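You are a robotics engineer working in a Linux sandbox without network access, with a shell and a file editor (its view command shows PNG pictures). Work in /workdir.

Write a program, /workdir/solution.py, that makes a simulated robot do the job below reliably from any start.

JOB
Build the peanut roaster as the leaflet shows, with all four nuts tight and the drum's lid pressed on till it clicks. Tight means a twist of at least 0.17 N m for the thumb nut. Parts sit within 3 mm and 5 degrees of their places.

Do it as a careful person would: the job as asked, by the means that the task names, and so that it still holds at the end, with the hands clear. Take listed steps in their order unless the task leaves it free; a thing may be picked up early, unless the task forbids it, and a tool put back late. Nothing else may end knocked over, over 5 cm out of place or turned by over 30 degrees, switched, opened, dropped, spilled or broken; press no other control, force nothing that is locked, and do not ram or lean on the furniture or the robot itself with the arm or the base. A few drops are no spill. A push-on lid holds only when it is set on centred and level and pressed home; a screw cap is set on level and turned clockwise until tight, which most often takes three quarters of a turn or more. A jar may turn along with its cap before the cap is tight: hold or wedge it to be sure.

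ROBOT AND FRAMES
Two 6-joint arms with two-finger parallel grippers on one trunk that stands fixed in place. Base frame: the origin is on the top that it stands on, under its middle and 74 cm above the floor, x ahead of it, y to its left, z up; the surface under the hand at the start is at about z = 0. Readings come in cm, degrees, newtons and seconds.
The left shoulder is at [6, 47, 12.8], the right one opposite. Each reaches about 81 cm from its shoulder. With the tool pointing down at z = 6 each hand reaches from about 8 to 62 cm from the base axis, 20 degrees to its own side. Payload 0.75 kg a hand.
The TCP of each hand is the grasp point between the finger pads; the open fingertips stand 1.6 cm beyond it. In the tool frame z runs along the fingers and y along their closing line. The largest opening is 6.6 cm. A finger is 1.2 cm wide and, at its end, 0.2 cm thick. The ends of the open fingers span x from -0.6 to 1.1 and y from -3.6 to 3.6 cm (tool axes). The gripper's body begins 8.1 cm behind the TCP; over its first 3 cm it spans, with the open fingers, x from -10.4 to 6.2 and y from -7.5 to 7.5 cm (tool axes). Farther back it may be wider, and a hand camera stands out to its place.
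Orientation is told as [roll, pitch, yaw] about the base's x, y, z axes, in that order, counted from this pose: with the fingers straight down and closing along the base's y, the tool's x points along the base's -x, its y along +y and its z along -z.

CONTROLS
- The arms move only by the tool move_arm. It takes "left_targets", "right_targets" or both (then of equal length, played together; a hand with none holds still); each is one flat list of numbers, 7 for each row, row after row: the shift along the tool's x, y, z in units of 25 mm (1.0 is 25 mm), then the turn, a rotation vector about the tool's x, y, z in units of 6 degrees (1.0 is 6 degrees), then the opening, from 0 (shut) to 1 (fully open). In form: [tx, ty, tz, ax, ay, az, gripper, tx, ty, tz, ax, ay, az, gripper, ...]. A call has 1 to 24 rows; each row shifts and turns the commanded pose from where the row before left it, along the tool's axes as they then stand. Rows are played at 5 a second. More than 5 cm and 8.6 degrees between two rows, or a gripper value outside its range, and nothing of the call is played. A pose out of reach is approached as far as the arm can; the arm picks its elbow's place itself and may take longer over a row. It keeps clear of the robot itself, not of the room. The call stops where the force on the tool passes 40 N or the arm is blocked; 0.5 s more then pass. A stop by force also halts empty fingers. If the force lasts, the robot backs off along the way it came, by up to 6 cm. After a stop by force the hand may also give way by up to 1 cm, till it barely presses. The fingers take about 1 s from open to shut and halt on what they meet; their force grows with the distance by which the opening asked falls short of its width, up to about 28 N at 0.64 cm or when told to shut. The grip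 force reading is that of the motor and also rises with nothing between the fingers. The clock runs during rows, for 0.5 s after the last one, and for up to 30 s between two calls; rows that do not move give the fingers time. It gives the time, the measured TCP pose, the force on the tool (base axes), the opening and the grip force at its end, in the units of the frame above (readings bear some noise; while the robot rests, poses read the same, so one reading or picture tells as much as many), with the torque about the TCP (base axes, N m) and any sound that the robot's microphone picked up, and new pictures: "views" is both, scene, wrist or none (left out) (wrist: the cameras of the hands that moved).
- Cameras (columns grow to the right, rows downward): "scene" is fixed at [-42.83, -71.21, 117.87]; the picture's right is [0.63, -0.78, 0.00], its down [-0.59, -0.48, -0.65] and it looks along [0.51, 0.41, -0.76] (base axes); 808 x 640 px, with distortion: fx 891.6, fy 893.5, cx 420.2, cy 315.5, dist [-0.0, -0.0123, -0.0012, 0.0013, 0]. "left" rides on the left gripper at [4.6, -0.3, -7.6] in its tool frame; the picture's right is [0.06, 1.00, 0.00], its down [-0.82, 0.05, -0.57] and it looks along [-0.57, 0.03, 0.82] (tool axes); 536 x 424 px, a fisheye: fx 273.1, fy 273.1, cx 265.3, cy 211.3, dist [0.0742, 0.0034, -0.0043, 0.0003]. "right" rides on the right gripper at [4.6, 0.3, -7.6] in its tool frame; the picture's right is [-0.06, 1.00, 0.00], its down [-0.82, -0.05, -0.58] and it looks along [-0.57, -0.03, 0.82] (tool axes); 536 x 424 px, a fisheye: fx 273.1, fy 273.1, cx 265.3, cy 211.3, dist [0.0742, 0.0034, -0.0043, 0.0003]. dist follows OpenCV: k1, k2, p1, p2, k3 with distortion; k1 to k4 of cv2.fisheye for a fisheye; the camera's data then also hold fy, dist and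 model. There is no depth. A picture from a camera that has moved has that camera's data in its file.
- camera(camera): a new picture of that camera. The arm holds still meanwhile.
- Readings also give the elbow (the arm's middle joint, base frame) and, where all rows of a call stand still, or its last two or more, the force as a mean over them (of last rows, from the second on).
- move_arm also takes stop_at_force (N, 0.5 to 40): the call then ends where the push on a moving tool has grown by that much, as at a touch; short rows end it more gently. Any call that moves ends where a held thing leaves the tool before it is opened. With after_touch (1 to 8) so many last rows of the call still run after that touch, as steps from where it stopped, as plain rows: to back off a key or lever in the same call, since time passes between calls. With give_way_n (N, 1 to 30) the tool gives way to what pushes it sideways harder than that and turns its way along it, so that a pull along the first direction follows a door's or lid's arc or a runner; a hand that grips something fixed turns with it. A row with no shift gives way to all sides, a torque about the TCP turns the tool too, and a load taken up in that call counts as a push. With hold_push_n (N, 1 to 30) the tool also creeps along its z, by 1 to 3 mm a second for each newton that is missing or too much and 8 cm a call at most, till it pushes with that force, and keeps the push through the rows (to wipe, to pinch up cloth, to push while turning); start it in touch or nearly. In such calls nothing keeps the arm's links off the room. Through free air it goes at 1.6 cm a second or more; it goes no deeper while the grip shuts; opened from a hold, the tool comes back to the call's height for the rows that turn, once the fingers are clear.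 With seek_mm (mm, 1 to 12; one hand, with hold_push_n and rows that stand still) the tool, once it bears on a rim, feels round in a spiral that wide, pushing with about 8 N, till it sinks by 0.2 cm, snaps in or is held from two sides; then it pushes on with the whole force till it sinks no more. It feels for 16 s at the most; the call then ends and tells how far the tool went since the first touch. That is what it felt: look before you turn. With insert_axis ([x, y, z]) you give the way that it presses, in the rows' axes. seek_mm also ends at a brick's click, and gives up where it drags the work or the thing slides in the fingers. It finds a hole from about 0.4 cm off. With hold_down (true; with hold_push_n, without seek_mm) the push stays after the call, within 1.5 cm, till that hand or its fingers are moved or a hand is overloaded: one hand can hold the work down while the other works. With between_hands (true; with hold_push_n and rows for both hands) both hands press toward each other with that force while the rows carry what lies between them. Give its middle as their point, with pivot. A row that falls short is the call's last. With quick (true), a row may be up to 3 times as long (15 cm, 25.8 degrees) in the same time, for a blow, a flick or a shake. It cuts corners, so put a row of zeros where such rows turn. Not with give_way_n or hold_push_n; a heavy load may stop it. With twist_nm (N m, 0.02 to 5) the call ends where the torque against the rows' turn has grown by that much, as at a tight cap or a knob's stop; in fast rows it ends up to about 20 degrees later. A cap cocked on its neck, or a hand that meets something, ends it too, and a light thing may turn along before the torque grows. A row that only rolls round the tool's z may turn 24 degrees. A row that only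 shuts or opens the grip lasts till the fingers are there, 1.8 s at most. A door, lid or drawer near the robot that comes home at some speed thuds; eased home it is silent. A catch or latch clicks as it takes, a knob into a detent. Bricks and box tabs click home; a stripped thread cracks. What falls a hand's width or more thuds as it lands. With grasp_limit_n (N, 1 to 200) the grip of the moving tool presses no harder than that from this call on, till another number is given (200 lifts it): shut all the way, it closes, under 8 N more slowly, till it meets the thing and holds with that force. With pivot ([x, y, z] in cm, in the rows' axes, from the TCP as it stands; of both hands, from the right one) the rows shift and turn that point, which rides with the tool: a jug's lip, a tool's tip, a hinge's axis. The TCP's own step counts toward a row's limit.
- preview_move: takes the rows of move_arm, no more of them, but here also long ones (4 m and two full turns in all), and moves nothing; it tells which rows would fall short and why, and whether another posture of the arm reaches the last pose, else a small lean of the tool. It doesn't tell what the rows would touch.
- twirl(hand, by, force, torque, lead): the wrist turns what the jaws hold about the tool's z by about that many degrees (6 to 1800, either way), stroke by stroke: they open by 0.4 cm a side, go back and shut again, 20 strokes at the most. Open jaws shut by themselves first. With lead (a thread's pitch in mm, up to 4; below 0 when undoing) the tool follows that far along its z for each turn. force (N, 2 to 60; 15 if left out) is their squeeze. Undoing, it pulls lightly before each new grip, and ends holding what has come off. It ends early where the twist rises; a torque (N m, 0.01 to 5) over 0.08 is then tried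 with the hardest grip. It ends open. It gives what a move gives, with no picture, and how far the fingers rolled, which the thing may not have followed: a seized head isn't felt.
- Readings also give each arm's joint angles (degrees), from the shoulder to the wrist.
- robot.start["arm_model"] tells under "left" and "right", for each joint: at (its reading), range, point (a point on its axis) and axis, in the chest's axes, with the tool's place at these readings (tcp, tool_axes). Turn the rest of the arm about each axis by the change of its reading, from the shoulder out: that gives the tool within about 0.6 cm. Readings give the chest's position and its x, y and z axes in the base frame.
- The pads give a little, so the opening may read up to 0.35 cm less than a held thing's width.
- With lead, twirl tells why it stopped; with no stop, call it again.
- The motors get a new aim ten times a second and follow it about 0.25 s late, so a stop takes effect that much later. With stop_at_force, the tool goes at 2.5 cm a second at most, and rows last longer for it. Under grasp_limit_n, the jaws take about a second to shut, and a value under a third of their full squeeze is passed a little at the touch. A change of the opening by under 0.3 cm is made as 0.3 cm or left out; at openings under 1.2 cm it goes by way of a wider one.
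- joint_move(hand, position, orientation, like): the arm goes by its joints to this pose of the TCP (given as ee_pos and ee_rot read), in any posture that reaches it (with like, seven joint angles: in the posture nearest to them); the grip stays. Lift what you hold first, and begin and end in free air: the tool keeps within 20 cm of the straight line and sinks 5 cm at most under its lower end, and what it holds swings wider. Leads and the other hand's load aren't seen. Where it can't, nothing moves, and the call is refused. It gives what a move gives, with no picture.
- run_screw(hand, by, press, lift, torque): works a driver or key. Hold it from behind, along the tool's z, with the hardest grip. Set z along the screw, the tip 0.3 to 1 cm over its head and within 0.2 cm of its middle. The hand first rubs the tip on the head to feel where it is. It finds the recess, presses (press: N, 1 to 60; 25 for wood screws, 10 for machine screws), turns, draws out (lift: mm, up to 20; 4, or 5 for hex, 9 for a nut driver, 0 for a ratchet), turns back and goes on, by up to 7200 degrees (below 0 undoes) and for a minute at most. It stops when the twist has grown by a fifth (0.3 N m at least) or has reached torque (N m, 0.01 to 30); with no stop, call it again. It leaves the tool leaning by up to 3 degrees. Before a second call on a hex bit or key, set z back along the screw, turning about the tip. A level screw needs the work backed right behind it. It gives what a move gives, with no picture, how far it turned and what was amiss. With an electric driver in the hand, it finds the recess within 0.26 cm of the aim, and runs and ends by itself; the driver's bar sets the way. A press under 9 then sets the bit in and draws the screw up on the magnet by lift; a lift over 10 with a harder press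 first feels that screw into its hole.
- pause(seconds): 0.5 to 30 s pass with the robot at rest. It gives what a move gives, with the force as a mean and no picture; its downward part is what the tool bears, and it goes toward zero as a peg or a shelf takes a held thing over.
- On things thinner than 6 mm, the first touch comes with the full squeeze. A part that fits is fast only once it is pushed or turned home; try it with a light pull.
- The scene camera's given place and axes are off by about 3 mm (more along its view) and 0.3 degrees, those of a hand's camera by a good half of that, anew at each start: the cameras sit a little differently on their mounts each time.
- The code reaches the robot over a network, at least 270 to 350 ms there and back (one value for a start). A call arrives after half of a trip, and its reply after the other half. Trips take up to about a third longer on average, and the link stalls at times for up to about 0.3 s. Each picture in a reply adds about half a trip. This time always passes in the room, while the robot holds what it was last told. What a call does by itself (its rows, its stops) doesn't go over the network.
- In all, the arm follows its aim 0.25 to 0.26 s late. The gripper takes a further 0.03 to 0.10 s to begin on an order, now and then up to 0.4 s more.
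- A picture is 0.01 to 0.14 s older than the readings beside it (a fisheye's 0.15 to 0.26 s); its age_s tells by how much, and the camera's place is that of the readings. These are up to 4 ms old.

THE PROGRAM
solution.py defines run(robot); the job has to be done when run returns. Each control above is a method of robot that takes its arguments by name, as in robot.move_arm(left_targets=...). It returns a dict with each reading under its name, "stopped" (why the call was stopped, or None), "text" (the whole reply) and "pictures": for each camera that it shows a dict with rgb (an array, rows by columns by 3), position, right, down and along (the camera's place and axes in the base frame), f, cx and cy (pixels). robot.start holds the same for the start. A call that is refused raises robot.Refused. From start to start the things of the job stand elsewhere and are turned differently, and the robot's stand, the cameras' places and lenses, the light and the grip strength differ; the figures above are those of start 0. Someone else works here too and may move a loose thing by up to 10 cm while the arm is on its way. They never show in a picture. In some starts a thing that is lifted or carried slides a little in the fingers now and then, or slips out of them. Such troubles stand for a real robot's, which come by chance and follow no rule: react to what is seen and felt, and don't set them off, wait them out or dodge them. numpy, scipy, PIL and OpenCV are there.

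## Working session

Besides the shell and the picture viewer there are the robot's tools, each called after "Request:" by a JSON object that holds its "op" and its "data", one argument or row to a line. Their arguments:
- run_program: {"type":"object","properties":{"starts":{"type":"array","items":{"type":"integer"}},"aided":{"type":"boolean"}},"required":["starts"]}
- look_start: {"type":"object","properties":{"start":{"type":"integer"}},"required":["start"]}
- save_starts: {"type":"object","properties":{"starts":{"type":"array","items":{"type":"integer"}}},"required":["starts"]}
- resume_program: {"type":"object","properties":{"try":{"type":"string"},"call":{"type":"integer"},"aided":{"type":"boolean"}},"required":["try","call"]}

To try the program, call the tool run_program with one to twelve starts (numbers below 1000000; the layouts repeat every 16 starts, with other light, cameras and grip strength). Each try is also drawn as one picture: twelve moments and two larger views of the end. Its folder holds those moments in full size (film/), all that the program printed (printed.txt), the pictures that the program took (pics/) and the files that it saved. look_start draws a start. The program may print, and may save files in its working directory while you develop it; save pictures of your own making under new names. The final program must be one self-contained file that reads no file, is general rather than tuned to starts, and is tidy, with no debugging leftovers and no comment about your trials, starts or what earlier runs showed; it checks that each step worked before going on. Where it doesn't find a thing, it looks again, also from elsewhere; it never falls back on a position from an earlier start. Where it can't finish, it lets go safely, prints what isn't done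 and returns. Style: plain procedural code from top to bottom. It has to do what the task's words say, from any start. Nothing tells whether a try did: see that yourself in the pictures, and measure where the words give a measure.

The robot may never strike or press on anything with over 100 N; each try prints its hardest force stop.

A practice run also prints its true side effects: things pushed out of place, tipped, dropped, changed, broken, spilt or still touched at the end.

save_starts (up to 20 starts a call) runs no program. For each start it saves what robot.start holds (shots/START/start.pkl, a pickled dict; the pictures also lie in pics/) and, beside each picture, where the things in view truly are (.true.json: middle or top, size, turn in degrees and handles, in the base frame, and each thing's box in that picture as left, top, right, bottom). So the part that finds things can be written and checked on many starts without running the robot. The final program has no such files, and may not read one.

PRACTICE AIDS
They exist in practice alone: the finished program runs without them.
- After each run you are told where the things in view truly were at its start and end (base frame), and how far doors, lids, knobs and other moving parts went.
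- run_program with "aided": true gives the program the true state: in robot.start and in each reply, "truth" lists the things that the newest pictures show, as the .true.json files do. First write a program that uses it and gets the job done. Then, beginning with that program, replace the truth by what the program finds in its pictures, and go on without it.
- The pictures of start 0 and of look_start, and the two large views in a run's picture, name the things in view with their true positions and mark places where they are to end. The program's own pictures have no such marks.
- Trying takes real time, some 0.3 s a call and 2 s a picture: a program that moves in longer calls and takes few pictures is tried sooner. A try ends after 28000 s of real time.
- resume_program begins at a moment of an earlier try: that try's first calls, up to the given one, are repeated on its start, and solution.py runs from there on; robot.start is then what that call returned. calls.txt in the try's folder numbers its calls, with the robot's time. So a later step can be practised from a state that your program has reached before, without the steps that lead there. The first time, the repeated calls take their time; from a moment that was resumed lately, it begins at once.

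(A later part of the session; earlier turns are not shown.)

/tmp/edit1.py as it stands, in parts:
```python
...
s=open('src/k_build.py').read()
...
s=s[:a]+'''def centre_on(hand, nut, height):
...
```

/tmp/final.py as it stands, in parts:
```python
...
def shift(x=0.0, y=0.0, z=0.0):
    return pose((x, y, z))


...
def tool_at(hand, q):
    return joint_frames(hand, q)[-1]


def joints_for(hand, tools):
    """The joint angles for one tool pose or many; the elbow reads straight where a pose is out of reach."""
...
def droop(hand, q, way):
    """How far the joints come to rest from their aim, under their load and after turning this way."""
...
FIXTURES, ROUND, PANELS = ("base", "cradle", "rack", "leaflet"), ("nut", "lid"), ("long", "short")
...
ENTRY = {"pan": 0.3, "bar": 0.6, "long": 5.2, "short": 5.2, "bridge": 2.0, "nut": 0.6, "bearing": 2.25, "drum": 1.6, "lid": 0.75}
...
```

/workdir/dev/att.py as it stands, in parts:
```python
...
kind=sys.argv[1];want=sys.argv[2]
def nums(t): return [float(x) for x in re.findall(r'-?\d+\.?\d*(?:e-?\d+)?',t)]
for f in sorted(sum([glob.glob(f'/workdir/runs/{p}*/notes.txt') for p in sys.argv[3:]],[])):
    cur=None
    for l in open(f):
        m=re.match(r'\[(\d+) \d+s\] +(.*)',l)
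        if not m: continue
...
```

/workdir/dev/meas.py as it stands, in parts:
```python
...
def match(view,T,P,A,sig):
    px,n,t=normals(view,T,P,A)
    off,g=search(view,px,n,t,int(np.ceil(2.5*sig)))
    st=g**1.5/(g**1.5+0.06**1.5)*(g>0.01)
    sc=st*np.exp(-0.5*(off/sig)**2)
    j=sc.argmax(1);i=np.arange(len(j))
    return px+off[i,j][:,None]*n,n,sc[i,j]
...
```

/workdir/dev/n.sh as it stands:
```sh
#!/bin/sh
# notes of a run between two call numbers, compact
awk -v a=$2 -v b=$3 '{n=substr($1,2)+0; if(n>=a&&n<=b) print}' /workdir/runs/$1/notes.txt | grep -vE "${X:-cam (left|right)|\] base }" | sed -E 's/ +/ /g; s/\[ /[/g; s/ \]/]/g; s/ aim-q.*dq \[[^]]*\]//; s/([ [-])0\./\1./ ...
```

```bash
cd /workdir; X="cam |\] base |\] q " W=170 dev/n.sh 025_start30 1314 1330 | uniq ; X="cam |\] base |look" W=150 dev/n.sh 025_start30 1195 1264 | uniq | cut -c1-150 | head -70
```

```text
[1314 2300s] roll -1 1.65 [1] [-3.4, 6.1, -4.0]
[1319 2306s] LID .46 [.05 .01 . -.15 -.02 .08] 4.32 4.47 [4]
[1321 2314s] look lid merit .46 .46 moved [-.02 -.08 -.08 -2.74 -.64 -.26]
[1324 2318s] LID .44 [.11 -.01 .04 -.02 -1.23 -.01] 4.40 4.34 [4]
[1326 2322s] look lid merit .48 .48 moved [.03 -.03 -.08 .94 -1.7 -.2]
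[1329 2327s] LID .46 [.09 .01 .03 -.02 -1.14 -.03] 4.19 4.26 [4]
[1195 2092s] slide [.1 .25 .] .78 -> [.18 .17 1.49 .31 .18 .33] F [-5.0, 6.8, -4.5] ([6.3, 18.9], 1, -100.0)
[1196 2094s] slide [.1 -.25 .] .78 -> [-.04 -.03 1.37 -.74 .51 .23] F [-1.1, 4.4, -4.6] ([6.1, 18.8], 1, -100.0)
[1197 2096s] slide [-.1 -.25 .] .68 -> [-.16 -.09 1.27 -1.17 .45 .46] F [-1.0, 4.3, -4.1] ([6.0, 18.7], 1, -99.0)
[1198 2098s] slide [-.1 .25 .] .68 -> [.14 .08 1.29 -.07 .6 -.36] F [-1.8, 1.6, -2.0] ([6.0, 18.7], 1, -100.0)
[1199 2100s] slide [.03 .25 .] .58 -> [.28 .26 1.31 .34 .26 -.23] F [-3.1, 6.8, -2.4] ([5.8, 18.9], 2, -100.0)
[1200 2102s] slide [.03 -.25 .] .58 -> [-.2 .16 1.1 -.53 .84 .47] F [1.0, -.3, -3.9] ([5.6, 18.7], 2, -99.0)
[1201 2103s] home [-.06 .11 .01 .17 -.27 .67] [2.9, -7.1, -1.4] ([4.8, 17.4], 1, -99.0)
[1203 2103s] held drum .54 3028 grip change [-.01 -.04 .08 .36 1.96 .79] []
[1203 2103s] off [-.04 .03 -.06 -1.76 .1 .17]
[1207 2109s] RESULT drum .51 2719 [-.05 .03 -.06 -.55 -.08 -.13]
[1207 2109s] DRUM -1.10 [1]
[1208 2115s] CHECKPOINT ('done', 'drum')
[1208 2115s] PICK lid left [18.23 4.47 .] 1.07 final w 1.40
[1214 2128s] reach lid [-.07 -.06 -.07 -.14 -.03 .06] [.0, -.6, 2.2]
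[1215 2130s] shut lid 1.44 27.90
[1220 2144s] q [-59.29 21.39 64.54 2.55 74.66 -2.84]
[1222 2144s] held lid .53 827 grip change [-.03 -.03 .09 .13 -.14 -.05] []
[1222 2144s] off [-.06 .12 2.44 -.56 -1.5 .01]
[1223 2148s] near [-.17 -.1 1.7 -.29 -.27 -.44] [-.06 -.26 -.54 -.08 -.09 -.09]
[1224 2151s] slide None .30 -> [-.06 -.03 1.23 -.06 -.08 -.24] F [-.8, 1.1, .1] 
[1225 2152s] slide None .30 -> [-.04 -.03 1.08 .09 .05 -.14] F [-1.2, 4.1, -2.3] 
[1226 2153s] slide None .30 -> [-.04 -.04 1.04 .09 .05 -.14] F [-1.7, 3.4, -1.1] 
[1227 2154s] slide None .30 -> [-.04 -.04 1.04 .09 .05 -.14] F [-.7, 1.7, 1.1] 
[1228 2156s] slide [. -.25 .] .59 -> [.06 -.35 1.05 -.75 -.04 .1] F [-2.1, 2.7, -2.0] 
[1229 2158s] slide [. .25 .] .59 -> [.15 .12 .88 .74 -.4 -.3] F [1.2, -1.9, 3.1] 
[1230 2159s] slide [.1 .25 .] .49 -> [-.28 .17 .83 1.21 .13 .07] F [-2.4, 1.3, -.7] 
[1231 2161s] slide None .18 -> [-.28 .19 .83 1.29 .19 .06] F [-.5, -.8, .6] 
[1232 2163s] slide [.1 -.25 .] .49 -> [.4 -.13 1.12 -.01 -.91 -.02] F [.1, .4, 1.1] 
[1233 2165s] slide [-.1 -.25 .] .39 -> [-.05 -.21 .85 -.23 .27 -.17] F [.1, -.7, 2.4] 
[1234 2166s] slide None .20 -> [-.16 -.2 .84 -.13 .61 -.23] F [-.1, .2, 1.9] 
[1235 2168s] slide [-.1 .25 .] .39 -> [-.17 .19 .92 1.02 .34 -.32] F [.2, -2.4, 1.7] 
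[1236 2169s] slide [.03 .25 .] .29 -> [.05 .17 .92 .97 -.2 .1] F [.1, .9, .9] 
[1237 2171s] slide [.03 -.25 .] .29 -> [.05 -.16 .9 -.06 -.08 .46] F [.2, .9, -.1] 
[1238 2172s] slide [.2 -.25 .] .19 -> [.29 -.24 .89 -.12 -.63 -.21] F [.3, .3, 1.0] 
[1239 2174s] slide [.2 .25 .] .19 -> [.16 .17 .83 1.01 -.42 .06] F [-.9, .6, .9] 
[1240 2175s] slide None .18 -> [.15 .18 .83 1.15 -.42 .09] F [1.9, -2.5, 2.8] 
[1241 2177s] slide [-.2 .25 .] .09 -> [-.4 .26 .82 1.38 1.16 .15] F [-2.8, 3.8, -1.4] 
[1242 2178s] slide None .17 -> [-.41 .27 .81 1.38 1.16 .15] F [-.7, .4, -.3] 
[1243 2180s] slide [-.2 -.25 .] .09 -> [-.18 .06 .56 .95 1.04 .09] F [-2.1, 2.8, -.2] 
[1244 2181s] slide None -.09 -> [-.04 .07 .55 .8 .91 .2] F [-.9, 1.9, .5] 
[1245 2183s] TROUBLE the lid did not go in
[1247 2185s] q [-59.48 21.39 64.52 3. 74.7 -2.76]
[1249 2185s] held lid .53 844 grip change [.05 .02 -.07 .63 -.47 -.22] []
[1249 2185s] off [-.09 . 2.52 -1. -1.46 .02]
[1250 2189s] near [-.14 -.06 1.93 -.41 -.46 -.61] [-.05 -.13 -.48 -.14 -.18 -.18]
[1251 2192s] slide None .30 -> [-.08 -.05 .83 .3 .25 -.34] F [-2.3, 4.1, -2.3] 
[1252 2194s] slide [. -.25 .] .38 -> [.27 -.19 .95 -.52 -.18 .4] F [.2, 1.4, -.3] 
[1253 2196s] slide [. .25 .] .38 -> [.08 .06 .85 .54 -.04 -.32] F [1.3, -2.5, -.1] 
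[1254 2197s] slide [.1 .25 .] .28 -> [-.17 .1 .83 .85 .22 -.22] F [-.3, -1.3, -.2] 
[1255 2199s] slide [.1 -.25 .] .28 -> [.36 -.11 1.04 .04 -.84 .18] F [-.7, 2.2, -.3] 
[1256 2202s] slide [-.1 -.25 .] .18 -> [-.12 -.24 .92 -.12 .28 -.33] F [.1, .4, 2.8] 
[1257 2204s] slide [-.1 .25 .] .18 -> [-.26 .17 .87 1.34 .25 -.23] F [-2.4, 3.0, -2.3] 
[1258 2205s] slide [.03 .25 .] .08 -> [-.03 .22 .94 1.4 -.44 -.05] F [-3.1, 1.4, -1.5] 
[1259 2207s] slide [.03 -.25 .] .08 -> [.2 -.12 1.02 .08 -.42 .28] F [-2.1, 2.0, .6] 
[1260 2208s] slide [.2 -.25 .] -.02 -> [.12 -.28 1.04 -.44 -.12 .2] F [-1.1, .3, 1.9] 
[1261 2210s] slide [.2 .25 .] -.02 -> [.2 .17 .98 .77 -.47 .23] F [-.9, 1.3, .3] 
[1262 2212s] slide [-.2 .25 .] -.12 -> [-.23 .27 .81 1.17 .61 -.25] F [-2.3, 2.6, -.1] 
[1263 2214s] slide [-.2 -.25 .] -.12 -> [.13 -.02 .81 -.02 .62 .21] F [-.2, .1, 1.0] 
[1264 2216s] TROUBLE the lid did not go in
```

```bash
cd /workdir; grep -E "^\[12(2[3-9]|3[0-9]|4[0-4]) " runs/025_start30/notes.txt | sed -E 's/ +/ /g; s/\[ /[/g; s/ \]/]/g;s/([ [-])0\./\1./g; s/-> \[([^ ]+ [^ ]+ [^ ]+) [^]]*\]/-> \1/' | cut -c1-190
```

```text
[1223 2148s] near [-.17 -.1 1.7 -.29 -.27 -.44] [-.06 -.26 -.54 -.08 -.09 -.09]
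[1224 2151s] slide None .30 -> -.06 -.03 1.23 F [-.8, 1.1, .1] aim-q [-.2 1. -.98 -.09 .3 -.01] dq [.14 .26 .43 .01 -.39 -.08] 
[1225 2152s] slide None .30 -> -.04 -.03 1.08 F [-1.2, 4.1, -2.3] aim-q [-.2 .71 -.93 -.11 .24 .08] dq [. .19 -.05 .02 .06 -.1] 
[1226 2153s] slide None .30 -> -.04 -.04 1.04 F [-1.7, 3.4, -1.1] aim-q [-.2 .87 -.98 -.12 .31 .09] dq [-.01 .02 .05 . -.07 -.01] 
[1227 2154s] slide None .30 -> -.04 -.04 1.04 F [-.7, 1.7, 1.1] aim-q [-.2 .99 -.98 -.12 .31 .09] dq [. . . . . .] 
[1228 2156s] slide [. -.25 .] .59 -> .06 -.35 1.05 F [-2.1, 2.7, -2.0] aim-q [-.23 .51 -.99 -.12 -.26 -.22] dq [.03 .08 .01 -.37 -.79 -.26] 
[1229 2158s] slide [. .25 .] .59 -> .15 .12 .88 F [1.2, -1.9, 3.1] aim-q [-.16 .29 -.99 .03 .68 .05] dq [-.07 .1 . 1.07 .84 .42] 
[1230 2159s] slide [.1 .25 .] .49 -> -.28 .17 .83 F [-2.4, 1.3, -.7] aim-q [.19 .5 -1.05 .05 .3 .21] dq [-.36 -.07 .07 .1 .73 -.72] 
[1231 2161s] slide None .18 -> -.28 .19 .83 F [-.5, -.8, .6] aim-q [.18 .69 -.94 .06 .15 .2] dq [.01 .06 -.11 -.01 .15 .01] 
[1232 2163s] slide [.1 -.25 .] .49 -> .4 -.13 1.12 F [.1, .4, 1.1] aim-q [-.21 .51 -.64 .22 -.29 -.26] dq [.4 .06 -.3 -.08 -1.48 .45] 
[1233 2165s] slide [-.1 -.25 .] .39 -> -.05 -.21 .85 F [.1, -.7, 2.4] aim-q [-.23 .77 -1.07 -.22 .71 .03] dq [.02 -.03 .43 -1.11 .16 .13] 
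[1234 2166s] slide None .20 -> -.16 -.2 .84 F [-.1, .2, 1.9] aim-q [-.24 .66 -.9 . .33 -.04] dq [.01 .08 -.17 -.22 .38 .07] 
[1235 2168s] slide [-.1 .25 .] .39 -> -.17 .19 .92 F [.2, -2.4, 1.7] aim-q [-.1 .49 -.7 .3 .55 -.34] dq [-.14 -.05 -.2 .92 .99 .03] 
[1236 2169s] slide [.03 .25 .] .29 -> .05 .17 .92 F [.1, .9, .9] aim-q [-.06 .74 -.76 .28 -.04 -.33] dq [-.04 .02 .06 .54 -.45 -.47] 
[1237 2171s] slide [.03 -.25 .] .29 -> .05 -.16 .9 F [.2, .9, -.1] aim-q [-.11 .86 -1.03 -.31 .06 .05] dq [.05 -.06 .27 -.61 -.92 -.39] 
[1238 2172s] slide [.2 -.25 .] .19 -> .29 -.24 .89 F [.3, .3, 1.0] aim-q [-.18 .72 -.91 .27 .06 -.25] dq [.07 .14 -.11 .15 -.44 .78] 
[1239 2174s] slide [.2 .25 .] .19 -> .16 .17 .83 F [-.9, .6, .9] aim-q [-.08 .67 -.84 .23 .59 -.17] dq [-.1 -. -.08 .64 1.11 -.33] 
[1240 2175s] slide None .18 -> .15 .18 .83 F [1.9, -2.5, 2.8] aim-q [-.04 .69 -.74 .11 .44 -.1] dq [-.04 .05 -.1 .11 .15 -.07] 
[1241 2177s] slide [-.2 .25 .] .09 -> -.4 .26 .82 F [-2.8, 3.8, -1.4] aim-q [-.07 .65 -.35 .16 -.15 -.12] dq [.04 .1 -.39 -1.09 1.45 -.04] 
[1242 2178s] slide None .17 -> -.41 .27 .81 F [-.7, .4, -.3] aim-q [-.07 .78 -.42 .15 -.12 -.11] dq [-. -.03 .07 . -.04 -.01] 
[1243 2180s] slide [-.2 -.25 .] .09 -> -.18 .06 .56 F [-2.1, 2.8, -.2] aim-q [-.22 .64 -.44 -.01 -.57 -.05] dq [.15 .33 .02 -.23 -.77 .18] 
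[1244 2181s] slide None -.09 -> -.04 .07 .55 F [-.9, 1.9, .5] aim-q [-.34 .75 -.5 -.01 -.32 -.07] dq [.12 . .06 . -.26 .01] 
```

```bash
cd /workdir; grep -H "look .* merit" runs/02[2-5]*/notes.txt | sed -E 's/ +/ /g; s/runs\///; s/\/notes.txt//' | awk '$6<0.62{print $1,$4,$6,$7}' | column -c 200; X="cam |\] base |\] q |  off" W=150 dev/n.sh 025_start17 772 830 | uniq | head -40
```

```text
[774 1369s] RESULT bridge .57 1629 [-.14 .1 -.04 .88 .06 .3]
[775 1372s] CHECKPOINT ('done', 'bridge')
[775 1372s] PICK nut left [18.41 19.03 -.03] 7.07 stopover w 2.40
[778 1392s] look nut merit .83 .54 moved [.02 .03 -.01 1.37 1.22 -.25]
[781 1396s] look nut merit -.10 .03 moved [-. -.04 .01 .03 . -.]
[782 1399s] TROUBLE the nut was not where it had been seen
[789 1407s] FOUND nut .90 [13.01 16.77 -.05] tilt .94 
[789 1407s] PICK nut left [13.01 16.77 -.05] 9.03 stopover w 2.40
[792 1429s] look nut merit .90 .60 moved [-.02 -.01 .05 -.18 .07 .03]
[795 1433s] look nut merit .77 .61 moved [-.02 .04 .05 .74 .03 -.05]
[795 1433s] reach nut [.01 -.03 .16 .25 -.52 .18] [.0, -1.5, 1.8]
[796 1435s] shut nut 2.20 33.10
[801 1450s] held nut .65 309 grip change [.04 . -.06 . .89 -.] [.33]
[804 1457s] PICK nut right [16. -.5 .] .86 final w 2.40
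[807 1468s] look nut merit .84 .55 moved [.04 -.26 -.01 -.8 .09 .05]
[810 1472s] look nut merit .82 .50 moved [-.03 -.05 .02 .29 -.1 .06]
[810 1472s] reach nut [.04 .03 -.1 -.2 .3 .1] [.4, .6, 1.5]
[811 1474s] shut nut 2.24 32.40
[817 1484s] held nut .57 412 grip change [-.02 -.03 .02 .15 -1.59 -.] [.34]
[818 1489s] near [-.17 -.03 1.22 -.11 .36 .54] [-.08 -.64 .07 -.04 -.53 .35]
[819 1491s] slide None .15 -> [-.15 -.03 .48 -.81 .23 .54] F [-3.0, -3.9, 8.5] ([8.2, 9.7], 2, -110.0)
[821 1491s] held nut .56 403 grip change [.03 .01 -.04 .39 -.16 .02] []
[822 1495s] slide [.05 .02 .] .15 -> [-.21 -.09 .53 -.72 -.66 .2] F [-4.5, -5.2, 8.6] ([8.2, 9.7], 2, -110.0)
[824 1495s] held nut .57 408 grip change [-.01 .03 -.02 .38 .41 .02] []
[825 1499s] slide [.05 .02 -.] .08 -> [-.2 .05 .43 -.49 -1.62 -.16] F [-3.1, -1.9, 9.8] ([8.2, 9.7], 0, -125.0)
[827 1499s] held nut .58 366 grip change [.05 -.03 -.11 .18 -.7 .01] []
[828 1503s] slide [.04 -.03 .] .01 -> [.03 .03 .06 -.76 -2.65 .22] F [-1.2, 2.2, 1.9] ([7.6, 9.1], 0, -125.0)
[830 1503s] held nut .56 367 grip change [.04 -.03 . -.05 -.94 -.] []bash: column: command not found
```

```bash
cd /workdir; grep -H "look .* merit" runs/02[2-5]*/notes.txt | sed -E 's/ +/ /g; s/runs\///; s/\/notes.txt//; s/_start/\//' | awk '$6<0.62{printf "%s %s %s %s; ", $1,$4,$6,$7}' | cut -c1-3000; echo; grep -E "not where" runs/025_start17/notes.txt; grep -n "def evidence" -A28 src/d_see.py src/f_survey.py src/g_find.py | cut -d- -f3- | head -50
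```

```text
022/10:[892 nut 0.57 0.31; 022/11:[181 long 0.53 0.47; 022/11:[568 nut -0.13 0.00; 022/5:[367 long 0.39 0.39; 022/5:[437 long 0.26 0.29; 022/5:[442 long 0.24 0.28; 022/5:[447 long 0.28 0.30; 022/8:[574 nut -0.12 0.01; 022/9:[1430 bearing 0.00 0.00; 022/9:[1454 bearing 0.00 0.00; 022/9:[1479 bearing 0.00 0.00; 022/9:[1510 bearing 0.00 0.00; 022/9:[1551 bearing 0.00 0.00; 022/9:[1582 bearing 0.00 0.00; 022/9:[1613 bearing 0.00 0.00; 022/9:[1637 bearing 0.00 0.00; 022/9:[1670 bearing 0.00 0.00; 022/9:[1701 bearing 0.00 0.00; 022/9:[1726 bearing 0.00 0.00; 022/9:[1735 bearing 0.00 0.00; 024/14:[440 bar 0.59 0.36; 024/14:[443 bar 0.55 0.33; 024/15:[1154 lid 0.60 0.33; 024/2:[41 pan 0.08 0.02; 024/5:[188 long 0.59 0.57; 024/5:[191 long 0.28 0.34; 024/5:[207 long 0.61 0.46; 024/8:[580 nut 0.58 0.65; 024/8:[583 nut 0.58 0.61; 024/8:[910 nut 0.56 0.66; 024/8:[913 nut 0.60 0.61; 024/9:[873 nut 0.57 0.60; 024/9:[1110 drum 0.51 0.43; 024/9:[1113 drum 0.33 0.38; 024/9:[1118 drum 0.56 0.40; 025/17:[781 nut -0.10 0.03; 025/17:[1147 nut 0.44 0.44; 025/17:[1308 nut 0.43 0.43; 025/19:[1029 bearing -0.11 0.02; 025/19:[1169 bearing 0.52 0.54; 025/19:[1333 lid 0.12 0.08; 025/22:[711 nut -0.09 0.04; 025/26:[433 nut 0.61 0.49; 025/28:[330 short -0.01 0.16; 025/29:[569 bridge 0.51 0.51; 025/29:[1409 lid 0.59 0.33; 025/29:[1412 lid 0.57 0.33; 025/30:[583 nut -0.12 0.01; 025/30:[1321 lid 0.46 0.46; 025/30:[1326 lid 0.48 0.48; 025/30:[1331 lid 0.48 0.48; 

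[782 1399s] TROUBLE the nut was not where it had been seen
[1134 2010s] TROUBLE the nut was not where it had been seen
[1148 2033s] TROUBLE the nut was not where it had been seen
[1309 2302s] TROUBLE the nut was not where it had been seen
src/g_find.py:59:def evidence(view, colour, known):
    """1 where the view shows this colour, -1 where it shows another, 0 where it shows the robot or a known thing."""
    covered = view.setdefault("covered", {})
    if "robot" not in covered:
        robot = view["robot"] + [(ARM_FOOT, shift(*SHOULDERS[hand][:2])) for hand in HANDS]
        covered["robot"] = np.any([grown(silhouette(view, *item), 3) for item in robot], axis=0)
    blind, pans = covered["robot"].copy(), [thing["pose"] for thing in known if thing["kind"] == "pan" and "seat" in thing]
    for thing in known:
        key = thing["pose"].tobytes()
        if COLOURS[thing["kind"]] != "wood":
            if key not in covered:
                outline = grown(silhouette(view, SHAPES[thing["kind"]], thing["pose"]), 2) > 0
                for frame in pans if thing["kind"] == "base" else ():
                    outline &= silhouette(view, SHAPES["pan"], frame) == 0
                covered[key] = outline & ((colour_map(view, COLOURS[thing["kind"]]) > 0.2) | (thing["kind"] in ("leaflet", "drum")))
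            blind |= covered[key]
    return (2 * colour_map(view, colour) - 1) * ~blind


def agreement(views, maps, height):
    """For each place over the floor plan, how far the views agree that it has the colour."""
    sums, weights = 0, 0.7
    for view, colour in zip(views, maps):
        pixels = pixels_of(view, FLOOR + [0, 0, height]).astype(np.float32)
        votes = cv2.remap(colour, pixels, None, cv2.INTER_LINEAR) * in_picture(view, pixels, 12)
        sums, weights = sums + votes, weights + np.abs(votes)
    return sums / weights
```

```bash
cd /workdir; W=330 python dev/att.py long bad 025_start17; grep -h "LID" runs/02[345]*/notes.txt | sed -E 's/\[[^]]*\] LID ([0-9.]+) \[[^]]*\]//' | tr '\n' ';'
```

```text
025/17 242 e61 N(-.04 .44 5.94) T(-.02 .46 5.51 1N) T(-.09 .49 5.34 1N) T(-.09 .49 5.34 2N) S(-.03 .22 5.33 1N) S(-.06 -.13 5.31 1N) S(.14 -.25 5.37 1N) S(-.15 .08 5.18 0N) S(-.20 .18 5.21 -0N) S(-.00 -.15 5.20 1N) S(.06 -.10 5.14 2N) g1 o(-.12 -.04) E(5.07 5.42) S(-.04 -.05 5.29 -1N) S(-.01 -.07 5.30 9N) S(.00 -.09 5.33 -0N) g1 o(-.12 -.07) E
025/17 290 e60 N(-.00 .57 6.35) T(-.06 .60 5.46 1N) T(-.06 .60 5.46 2N) S(-.07 .53 5.40 -0N) S(.02 -.37 5.46 -1N) S(.04 -.37 5.47 -2N) S(-.04 .39 5.41 -0N) S(.01 .16 5.46 1N) S(-.08 -.17 5.37 1N) S(-.07 -.17 5.37 -1N) S(-.07 .30 5.31 -3N) S(.12 .16 5.40 -1N) S(.27 .12 5.24 3N) g0 o(.22 .12) E(5.21 5.27) S(.29 .14 5.21 2N) S(-.19 -.13 5.08 1N) 
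025/17 338 e49 N(-.21 .54 5.30) T(-.21 .55 5.30 -2N) S(-.16 .37 5.30 0N) S(-.02 -.11 5.26 -2N) S(.14 -.21 5.26 5N) S(-.21 .01 5.14 3N) S(-.22 .19 5.16 -0N) S(.14 -.05 5.24 2N) S(.15 -.08 5.23 3N) S(-.22 .14 5.16 -2N) S(.11 .11 5.22 0N) S(.12 -.05 5.20 2N) S(-.03 -.04 5.01 0N) g1 o(-.18 .01) E(4.89 5.34) S(-.06 -.06 5.12 2N) S(-.03 -.07 5.14 1N
025/17 388 e53 N(-.18 .41 6.04) T(-.25 .43 5.71 1N) T(-.25 .43 5.59 -1N) T(-.25 .43 5.56 1N) S(-.11 .41 5.58 -1N) S(.03 -.26 5.54 -2N) S(.07 -.40 5.57 3N) S(-.22 .32 5.48 -2N) S(-.12 .29 5.46 -0N) S(.00 -.03 5.23 8N) g1 o(-.11 -.00) E(4.95 5.26) S(-.03 -.02 5.17 -0N) S(.03 -.01 5.17 -1N) S(.02 -.04 5.11 -1N) g0 o(-.03 -.05) E(5.08 5.08) S(-.02
025/17 469 e91 N(.06 .52 5.47) T(-.06 .49 5.07 12N) S(-.44 .26 4.47 4N) g3 o(-.54 .21) E(4.20 5.13)
025/17 481 e89 N(.05 .56 5.54) T(.04 .60 5.04 11N) S(-.44 .23 4.35 2N) g4 o(-.60 .22) E(4.18 5.28)
025/17 493 e86 N(-.04 .64 5.65) T(-.22 .62 5.16 12N) S(-.44 .27 4.15 2N) g6 o(-.72 .27) E(3.74 5.34)
025/17 505 e81 N(-.01 .51 5.61) T(-.34 .65 4.93 2N) g4 o(-.57 .63) E(4.27 5.26)
025/17 516 e79 N(.05 .48 5.54) T(-.05 .50 5.20 11N) S(-.38 .28 4.44 3N) g4 o(-.60 .27) E(4.11 5.28)
025/17 545 e73 N(-.12 .64 5.76) T(-.21 .62 4.86 2N) g-4 o(-.52 .54) E(3.90 5.35)
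025/17 556 e78 N(.04 .68 5.82) T(.02 .61 5.17 5N) S(.10 .48 5.16 6N) S(.16 -.06 5.02 7N) S(.14 -.08 4.95 6N) g2 o(.24 -.03) E(5.21 4.95) S(-.19 .01 4.51 0N) S(-.07 -.18 4.47 2N) S(-.19 .01 4.36 -2N) g3 o(-.03 -.07) E(4.92 4.18) S(-.05 .01 4.55 3N) S(-.06 -.04 4.53 5N) S(-.07 -.01 4.52 5N) g1 o(-.03 -.06) E(4.95 4.15) S(-.04 -.02 4.53 5N) S(-.0
 -1.71 -0.21 [1]; -1.19 -1.32 [1]; 1.87 1.79 [3]; -0.77 -0.62 [1]; -0.88 -0.49 [1]; 1.08 0.86 [1]; -2.75 -1.92 [3]; 2.64 1.86 [3]; 0.25 -0.16 [0]; 1.26 1.18 [2]; 1.91 1.77 [3]; -1.94 -1.44 [2]; -2.81 -2.34 [3]; 4.32 4.47 [4]; 4.40 4.34 [4]; 4.19 4.26 [4]; 4.41 4.29 [4];
```

```bash
cd /workdir; f(){ awk -v a=$2 -v b=$3 '{n=substr($1,2)+0; if(n>=a&&n<=b) print}' runs/$1/notes.txt | grep -E "near|slide|\] q " | sed -E 's/ +/ /g; s/\[ /[/g; s/ \]/]/g;s/([ [-])0\./\1./g; s/-> \[([^ ]+ [^ ]+ [^ ]+) [^]]*\]/-> \1/; s/ [0-9]+s\]/]/; s/aim-q \[([^ ]+ [^ ]+ [^ ]+) [^ ]+ ([^ ]+) [^]]*\]/a-q \1 \2/; s/dq \[([^ ]+ [^ ]+ [^ ]+) [^ ]+ ([^ ]+) [^]]*\]/dq \1 \2/' | cut -c1-170; }; f 025_start17 242 256; f 025_start17 388 398;  f 025_start17 469 474; f 025_start17 481 486
```

```text
[242] q [53.2 31.9 61.05 12.15 72.38 -42.2]
[245] near [-.04 .44 5.94 -.17 -.18 .01] [-.07 .78 .01 .51 -.38 -.13]
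[246] slide None 4.75 -> -.02 .46 5.51 F [-.8, .1, 1.1] a-q -.08 .65 .14 -.41 dq .01 .51 -.13 .02 ([6.3, 11.6], 2, 91.0)
[247] slide None 4.75 -> -.09 .49 5.34 F [-3.4, -4.5, 1.1] a-q -.05 .73 .13 -.54 dq -.03 .15 .01 .13 ([6.2, 11.3], 2, 91.0)
[248] slide None 4.75 -> -.09 .49 5.34 F [-2.7, -4.0, 1.5] a-q -.05 .86 .13 -.54 dq . . . . ([6.2, 11.3], 2, 91.0)
[249] slide [. .25 .] 4.89 -> -.03 .22 5.33 F [1.5, 1.7, 1.2] a-q -.17 .64 .04 -.37 dq .12 -.04 .08 -.66 ([6.2, 11.3], 1, 92.0)
[250] slide [. -.25 .] 4.89 -> -.06 -.13 5.31 F [-.3, 1.0, 1.4] a-q -.16 .56 .04 -.64 dq -.01 .01 . -.49 ([6.1, 11.3], 0, 92.0)
[251] slide [.1 -.25 .] 4.83 -> .14 -.25 5.37 F [-.7, -.5, 1.0] a-q -.2 .61 .12 -.67 dq .03 .05 -.08 -.44 ([6.1, 11.4], 1, 91.0)
[252] slide [.1 .25 .] 4.83 -> -.15 .08 5.18 F [.2, 1.1, .0] a-q .02 .57 . .13 dq -.22 .07 .12 .9 ([6.0, 11.2], 1, 92.0)
[253] slide [-.1 .25 .] 4.77 -> -.2 .18 5.21 F [-1.1, -1.4, -.5] a-q .04 .55 .09 -.07 dq -.02 -. -.09 .37 ([6.1, 11.2], 1, 91.0)
[254] slide [-.1 -.25 .] 4.77 -> -. -.15 5.2 F [-1.2, -.3, 1.2] a-q -.05 .56 .04 -.56 dq .09 .04 .05 -.97 ([6.0, 11.2], 0, 91.0)
[255] slide [.03 -.25 .] 4.71 -> .06 -.1 5.14 F [-1.2, -.1, 2.3] a-q -.29 .57 .07 -.69 dq .24 .05 -.03 -.09 ([6.0, 11.1], 0, 91.0)
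[388] q [54.62 37.08 52.83 8.43 79.9 -40.8]
[391] near [-.18 .41 6.04 -.31 -.11 -.13] [-.04 .71 .13 .43 -.52 -.24]
[392] slide None 4.75 -> -.25 .43 5.71 F [-.7, -2.0, .6] a-q -.01 1.05 -.12 -.36 dq -.03 .19 .25 -.17 ([6.4, 11.5], 0, 92.0)
[393] slide None 4.75 -> -.25 .43 5.59 F [-.7, -1.9, -.9] a-q -. .88 -. -.44 dq -.01 .18 -.12 .08 ([6.2, 11.4], 0, 92.0)
[394] slide None 4.75 -> -.25 .43 5.56 F [-.4, -.9, .6] a-q -. 1.09 -.06 -.37 dq . .01 .06 -.07 ([6.2, 11.4], 0, 92.0)
[395] slide [. .25 .] 5.11 -> -.11 .41 5.58 F [-3.7, -5.1, -.9] a-q -.02 .49 .19 -1.16 dq .01 .14 -.25 -.05 ([6.3, 11.4], 0, 92.0)
[396] slide [. -.25 .] 5.11 -> .03 -.26 5.54 F [-3.8, -4.7, -1.7] a-q -.01 .5 .23 -1.1 dq -.01 .12 -.04 -1.26 ([6.2, 11.4], 1, 92.0)
[397] slide [.1 -.25 .] 5.05 -> .07 -.4 5.57 F [-1.6, -2.1, 2.8] a-q .15 .56 .33 -1.05 dq -.16 .06 -.1 -.16 ([6.2, 11.4], 1, 92.0)
[398] slide [.1 .25 .] 5.05 -> -.22 .32 5.48 F [-2.7, -3.6, -1.6] a-q .19 .59 .37 -.51 dq -.04 .03 -.04 1.66 ([6.1, 11.3], 0, 91.0)
[469] q [-43.65 17.77 91.07 -27.35 50.24 -127.91]
[472] near [.06 .52 5.47 -.06 -.09 -.17] [.21 -.97 -.75 -.05 .2 -.33]
[473] slide None 4.75 -> -.06 .49 5.07 F [-5.0, 5.1, 11.8] a-q .02 .01 -.89 .6 dq .19 .56 .14 -.4 ([6.2, 11.3], 1, 94.0)
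[474] slide [. .25 .] 4.62 -> -.44 .26 4.47 F [.8, .0, 4.1] a-q .3 -.71 -.75 .43 dq -.28 .95 -.15 -1.36 ([5.3, 11.3], 3, 93.0)
[481] q [-44.02 18.53 89.15 -25.11 52.96 -129.95]
[484] near [.05 .56 5.54 .04 -.13 .1] [.05 -.78 -1.17 .2 .59 -.43]
[485] slide None 4.75 -> .04 .6 5.04 F [-2.7, 4.9, 11.0] a-q -. .09 -1.28 .76 dq .05 .54 .11 -.18 ([6.2, 11.3], 1, 94.0)
[486] slide [. .25 .] 4.59 -> -.44 .23 4.35 F [-1.7, 2.2, 2.4] a-q .29 -.91 -.86 .21 dq -.29 1.2 -.42 -1.48 ([5.2, 11.4], 4, 93.0)
```

```bash
cd /workdir; cat > dev/lead.py <<'E'
exec(open('/workdir/dev/replay.py').read())
import re
def nums(t): return [float(x) for x in re.findall(r'-?\d+\.?\d*(?:e-?\d+)?',t)]
rows=[]
for f in sorted(sum([glob.glob(f'/workdir/runs/{p}*/notes.txt') for p in sys.argv[1:]],[])):
    cur=None
    for l in open(f):
        m=re.match(r'\[(\d+) \d+s\] +(.*)',l)
        if not m: continue
        n,t=int(m[1]),m[2]
        if t.startswith('q ['): cur={'run':f.split('/')[-2].replace('_start','/'),'n':n,'q':np.array(nums(t)),'s':[]};rows.append(cur)
        elif not cur: continue
        elif t.startswith('held') and 'kind' not in cur: cur['kind']=t.split()[1]
        elif t.startswith('near'): v=nums(t);cur['near']=np.array(v[6:12]);cur['h']=v[2]
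        elif t.startswith('slide'):
            v=nums(t.split('->')[1]);cur['s'].append(dict(h=v[2],F=np.array(v[6:9]),a=np.array(v[9:15]),dq=np.array(v[15:21]),goal=nums(t.split('->')[0])[-1]))
rows=[r for r in rows if 'near' in r]
out=[]
for r in rows:
    hand='left' if r['q'][0]<0 else 'right';r['hand']=hand
    r['usual']=np.array([0.1*w-droop(hand,r['q'],w*np.ones(6)) for w in(-1,1)])
    free=[s['a'][1] for s in r['s'] if s['dq'][1]>0.25 and s['F'][2]<3.5 and s['h']<ENTRY[r['kind']]-0.25 and s['h']>0.3]
    if free: out.append((r['run'],hand,r['kind'],r['h']-ENTRY[r['kind']],r['near'][1],r['usual'][1,1],min(free)))
A=np.array([o[3:] for o in out]);print(len(A))
def rep(name,p): e=p-A[:,3];print(name,'mean %.2f sd %.2f'%(e.mean(),e.std()),np.percentile(e,[2,10,50,90,98]))
rep('usual',A[:,2]);rep('near',A[:,1]);rep('clip',np.clip(A[:,1],A[:,2],A[:,2]+.3));rep('mix',0.7*A[:,1]+0.3*A[:,2])
import collections
d=collections.defaultdict(list)
for r in rows: d[r['run'],r['hand'][0]].append([r['near'][1]-r['usual'][1,1],r['near'][2]-r['usual'][:,2].mean(),r['h']-ENTRY[r['kind']],r['s'][0]['F'][2] if r['s'] else 0])
for k,v in d.items(): v=np.array(v);print(k,len(v),'sh %.2f±%.2f el %.2f±%.2f  h %.2f±%.2f F %.1f±%.1f'%tuple(np.c_[v.mean(0),v.std(0)].ravel()))
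E
python dev/lead.py 024 025
```

```text
144
usual mean -0.01 sd 0.43 [-0.74 -0.54 -0.08  0.55  0.91]
near mean -0.44 sd 0.80 [-2.23 -1.9  -0.12  0.28  0.46]
clip mean 0.08 sd 0.37 [-0.59 -0.33  0.1   0.55  0.91]
mix mean -0.31 sd 0.56 [-1.65 -1.27 -0.12  0.21  0.31]
('024/11', 'l') 8 sh -0.14±1.10 el 1.26±0.54  h 0.72±0.17 F -0.7±2.1
('024/11', 'r') 14 sh 0.24±0.56 el 0.94±0.36  h 0.70±0.15 F 2.9±2.9
('024/14', 'l') 8 sh 0.51±0.25 el 0.60±0.47  h 1.16±0.29 F 16.7±7.4
('024/14', 'r') 17 sh 0.49±0.29 el 1.66±0.59  h 1.27±0.32 F 18.0±7.3
('024/15', 'l') 5 sh 0.43±0.75 el 0.57±0.09  h 0.78±0.18 F -1.2±2.0
('024/15', 'r') 14 sh -0.01±0.62 el 0.53±0.37  h 0.60±0.15 F 2.7±3.0
('024/2', 'l') 8 sh -0.17±1.01 el 1.18±0.52  h 0.69±0.13 F 0.5±2.4
('024/2', 'r') 11 sh 0.08±0.58 el 1.31±0.33  h 0.74±0.11 F 2.2±2.1
('024/5', 'l') 9 sh 0.05±0.69 el 0.79±0.35  h 0.74±0.18 F 0.5±3.0
('024/5', 'r') 12 sh -0.02±0.90 el 1.01±0.50  h 0.57±0.21 F 3.0±2.4
('024/7', 'l') 9 sh -0.12±0.60 el -0.24±0.62  h 0.68±0.40 F 1.4±3.2
('024/7', 'r') 10 sh -0.10±0.83 el 0.98±0.50  h 0.57±0.27 F 2.6±2.3
('024/8', 'l') 10 sh -1.23±1.29 el 1.88±0.68  h 0.60±0.15 F 3.9±4.6
('024/8', 'r') 11 sh -0.49±0.75 el 0.23±0.53  h 0.52±0.16 F 3.7±3.5
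('024/9', 'l') 10 sh -0.55±0.89 el 0.29±0.40  h 0.53±0.23 F 3.0±4.0
('024/9', 'r') 9 sh -0.43±0.68 el 0.65±0.32  h 0.55±0.11 F 6.7±4.7
('025/16', 'l') 5 sh -0.55±0.89 el 1.03±0.35  h 0.48±0.13 F 0.4±2.7
('025/16', 'r') 14 sh -0.01±0.32 el 0.93±0.29  h 0.64±0.07 F 3.9±3.5
('025/17', 'l') 13 sh -0.74±0.62 el -0.02±0.52  h 0.48±0.19 F 5.3±5.0
('025/17', 'r') 17 sh 0.00±1.08 el 0.72±0.40  h 0.60±0.22 F 3.3±3.7
('025/19', 'l') 9 sh -1.10±0.98 el 0.60±0.51  h 0.54±0.18 F 2.1±3.9
('025/19', 'r') 13 sh -0.00±0.53 el 0.41±0.56  h 0.52±0.17 F 3.5±4.1
('025/22', 'l') 9 sh -0.36±0.78 el 0.36±0.49  h 0.59±0.14 F 2.8±6.0
('025/22', 'r') 10 sh -0.24±0.65 el 1.26±0.62  h 0.72±0.30 F 3.4±3.7
('025/26', 'l') 10 sh -0.20±1.11 el 0.28±0.40  h 0.65±0.16 F 1.4±3.5
('025/26', 'r') 10 sh -0.29±0.63 el 1.25±0.43  h 0.63±0.12 F 4.2±3.4
('025/28', 'l') 1 sh 0.16±0.00 el 0.38±0.00  h 0.61±0.00 F 2.9±0.0
('025/28', 'r') 8 sh -0.29±0.89 el 1.25±0.78  h 0.56±0.26 F 2.9±2.3
('025/29', 'l') 8 sh -0.91±1.08 el 1.59±0.54  h 0.58±0.13 F 3.6±5.1
('025/29', 'r') 17 sh -0.32±0.94 el 0.35±0.51  h 0.57±0.18 F 1.6±2.0
('025/30', 'l') 12 sh 0.05±0.71 el 0.26±0.27  h 0.77±0.26 F -1.1±2.3
('025/30', 'r') 11 sh -0.11±0.62 el 1.36±0.28  h 0.65±0.11 F 3.3±3.3
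```

```bash
cd /workdir; cat >> dev/lead.py <<'E'
print()
out=[]
for r in rows:
    if '024/14' in r['run']: continue
    t=tool_at(r['hand'],r['q']);rate=(joints_for(r['hand'],shift(z=-2)@t)-joints_for(r['hand'],shift(z=-1)@t))
    free=[s['a'][1] for s in r['s'] if s['dq'][1]>0.25 and s['F'][2]<3.5 and s['h']<ENTRY[r['kind']]-0.25 and s['h']>0.3]
    if free: out.append((rate[1],r['near'][1],r['usual'][1,1],min(free),r['s'][0]['F'][2],r['kind'] in PANELS))
B=np.array(out)
for lo,hi in((-9,0),(0,.2),(.2,.35),(.35,.5),(.5,9)):
    A=B[(B[:,0]>lo)&(B[:,0]<=hi)];print(lo,hi,len(A),'panels',A[:,5].sum())
    if len(A): rep('  usual',A[:,2]);rep('  near',A[:,1]);rep('  clip',np.clip(A[:,1],A[:,2],A[:,2]+.3));rep('  max',np.maximum(A[:,1],A[:,2]-.2))
A=B;e=np.clip(A[:,1],A[:,2],A[:,2]+.3)-A[:,3];print('corr err vs F',np.corrcoef(e,A[:,4])[0,1],np.polyfit(A[:,4],e,1))
E
python dev/lead.py 024 025 | sed -n '/^$/,$p'
```

```text
-9 0 29 panels 10.0
  usual mean 0.22 sd 0.52 [-0.47 -0.36  0.25  0.84  1.47]
  near mean -1.49 sd 0.69 [-2.49 -2.24 -1.63 -0.59  0.02]
  clip mean 0.23 sd 0.52 [-0.47 -0.36  0.25  0.84  1.47]
  max mean 0.03 sd 0.52 [-0.67 -0.56  0.06  0.64  1.27]
0 0.2 19 panels 6.0
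  usual mean -0.02 sd 0.45 [-0.75 -0.62  0.05  0.6   0.79]
  near mean -1.00 sd 0.97 [-2.11 -1.99 -1.52  0.34  0.43]
  clip mean 0.07 sd 0.40 [-0.62 -0.34  0.1   0.6   0.79]
  max mean 0.04 sd 0.39 [-0.75 -0.46  0.12  0.44  0.6 ]
0.2 0.35 35 panels 21.0
  usual mean -0.10 sd 0.34 [-0.82 -0.5  -0.08  0.25  0.61]
  near mean 0.05 sd 0.25 [-0.4  -0.33  0.1   0.33  0.45]
  clip mean 0.05 sd 0.27 [-0.54 -0.33  0.1   0.3   0.61]
  max mean 0.09 sd 0.25 [-0.4  -0.31  0.12  0.36  0.56]
0.35 0.5 46 panels 25.0
  usual mean -0.05 sd 0.32 [-0.57 -0.46 -0.11  0.31  0.7 ]
  near mean -0.03 sd 0.22 [-0.36 -0.28 -0.07  0.3   0.47]
  clip mean 0.05 sd 0.25 [-0.33 -0.23  0.01  0.31  0.7 ]
  max mean 0.04 sd 0.23 [-0.36 -0.2  -0.    0.39  0.55]
0.5 9 15 panels 5.0
  usual mean -0.12 sd 0.49 [-0.84 -0.61 -0.13  0.55  0.72]
  near mean -0.10 sd 0.23 [-0.49 -0.39  0.    0.17  0.19]
  clip mean 0.01 sd 0.38 [-0.56 -0.39  0.    0.55  0.72]
  max mean 0.02 sd 0.27 [-0.39 -0.32  0.03  0.37  0.52]
corr err vs F 0.1584059409531975 [0.01 0.05]
```

```bash
cd /workdir; cp -r src cache/src_ctx10; cat dev/sub.py; ls runs/025_start16; cat dev/state.py | head -50; cat dev/x7.py; grep -E "RESULT long" runs/025_start16/notes.txt
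```

```text
def sub(f,a,b,n=1):
    f='/workdir/src/'+[x for x in __import__('os').listdir('/workdir/src') if x[0]==f][0] if len(f)==1 else f
    s=open(f).read();assert s.count(a)>=1,(f,a);open(f,'w').write(s.replace(a,b) if n==0 else s.replace(a,b,n))
calls.txt
film
film.png
log.pkl
notes.txt
pics
printed.txt
solution.py
survey.pkl


def tru(hand, p=None):
    p = p or ARMS[hand]["held"]["part"]
    ts = [t for t in ROBOT["reply"].get("truth") or [] if norm(np.array(t["centre"]) - apply(p["pose"], SHAPES[p["kind"]]["middle"])) < 1.2 and "base" not in t["name"]]
    return (ts[0]["foot_top_z"], ts[0]["tilt"], ts[0]["yaw"]) if ts else ""


def state_key():
    import hashlib
    r = ROBOT["reply"]
    return "/workdir/cache/st_%s.pkl" % hashlib.md5(repr([r["time"], r["left_ee_pos"], r["right_ee_pos"]]).encode()).hexdigest()[:12]


def checkpoint(tag):
    import pickle
    call("pause", seconds=0.5)
    arms = {h: {k: v for k, v in ARMS[h].items() if k != "optics"} for h in HANDS}
    lens = {h: {k: v for k, v in ARMS[h]["optics"]["lens"].items() if k != "rgb"} for h in HANDS}
    WORLD["time"] = ROBOT["reply"]["time"]
    pickle.dump((WORLD, arms, TABLE_HUES, lens, tag), open(state_key(), "wb"))
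    note("CHECKPOINT", tag)


def begin(robot):
    """-> tag of the checkpoint resumed from, or None"""
    import pickle
    if robot.start["time"] > 0.2:
        ROBOT.update(link=robot, reply=robot.start)
        import glob
        states = [pickle.load(open(f, "rb")) for f in glob.glob("/workdir/cache/st_*.pkl")]
        w, arms, hues, lens, tag = min(states, key=lambda s: sum(np.abs(s[1][h]["aim"] - read_joints(h)).sum() for h in HANDS) + abs(s[0].get("time", robot.start["time"] + 2) - robot.start["time"]))
        WORLD.update(w); TABLE_HUES.update(hues); ARMS.update(arms)
        for h in HANDS: ARMS[h]["optics"] = make_view(dict(lens[h], rgb=np.zeros((424, 536, 3), np.uint8)))
        return tag
    connect(robot)
    cached_survey()


def dump():
    import pickle
    arms = {h: {k: v for k, v in ARMS[h].items() if k != "optics"} for h in HANDS}
    r = {k: v for k, v in ROBOT["reply"].items() if k != "pictures"}
    pickle.dump((WORLD, arms, TABLE_HUES, r), open("dump_%d.pkl" % len(DEVLOG["calls"]), "wb"))


TRUE_KINDS = {'roaster base':'base','ash pan':'pan','grate bar':'bar','long side panel':'long','short end panel':'short','red bridge':'bridge','brass bearing':'bearing','roasting drum':'drum','thumb nut':'nut'}


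def truth_miss(part):


def run(robot):
    begin(robot)
    try:
        if len(mounted()) == 1:
            clear_round_base()
        for kind, seat in seats_in_order()[len(mounted()) - 1:]:
            mount(kind, seat)
            checkpoint(("done", kind))
    except Trouble as trouble:
        print("Stopped:", trouble)
    clear_hands()
[195 361s] RESULT long 0.64 919 [ 0.14  0.05 -0.09  0.85 -0.2   0.13]
[243 445s] RESULT long 0.30 971 [-0.01  0.    0.09 -0.64 -0.2  -0.31]
[251 463s] RESULT long 0.30 2025 [-0.01  0.11  0.2   0.91 -0.35 -0.05]
```

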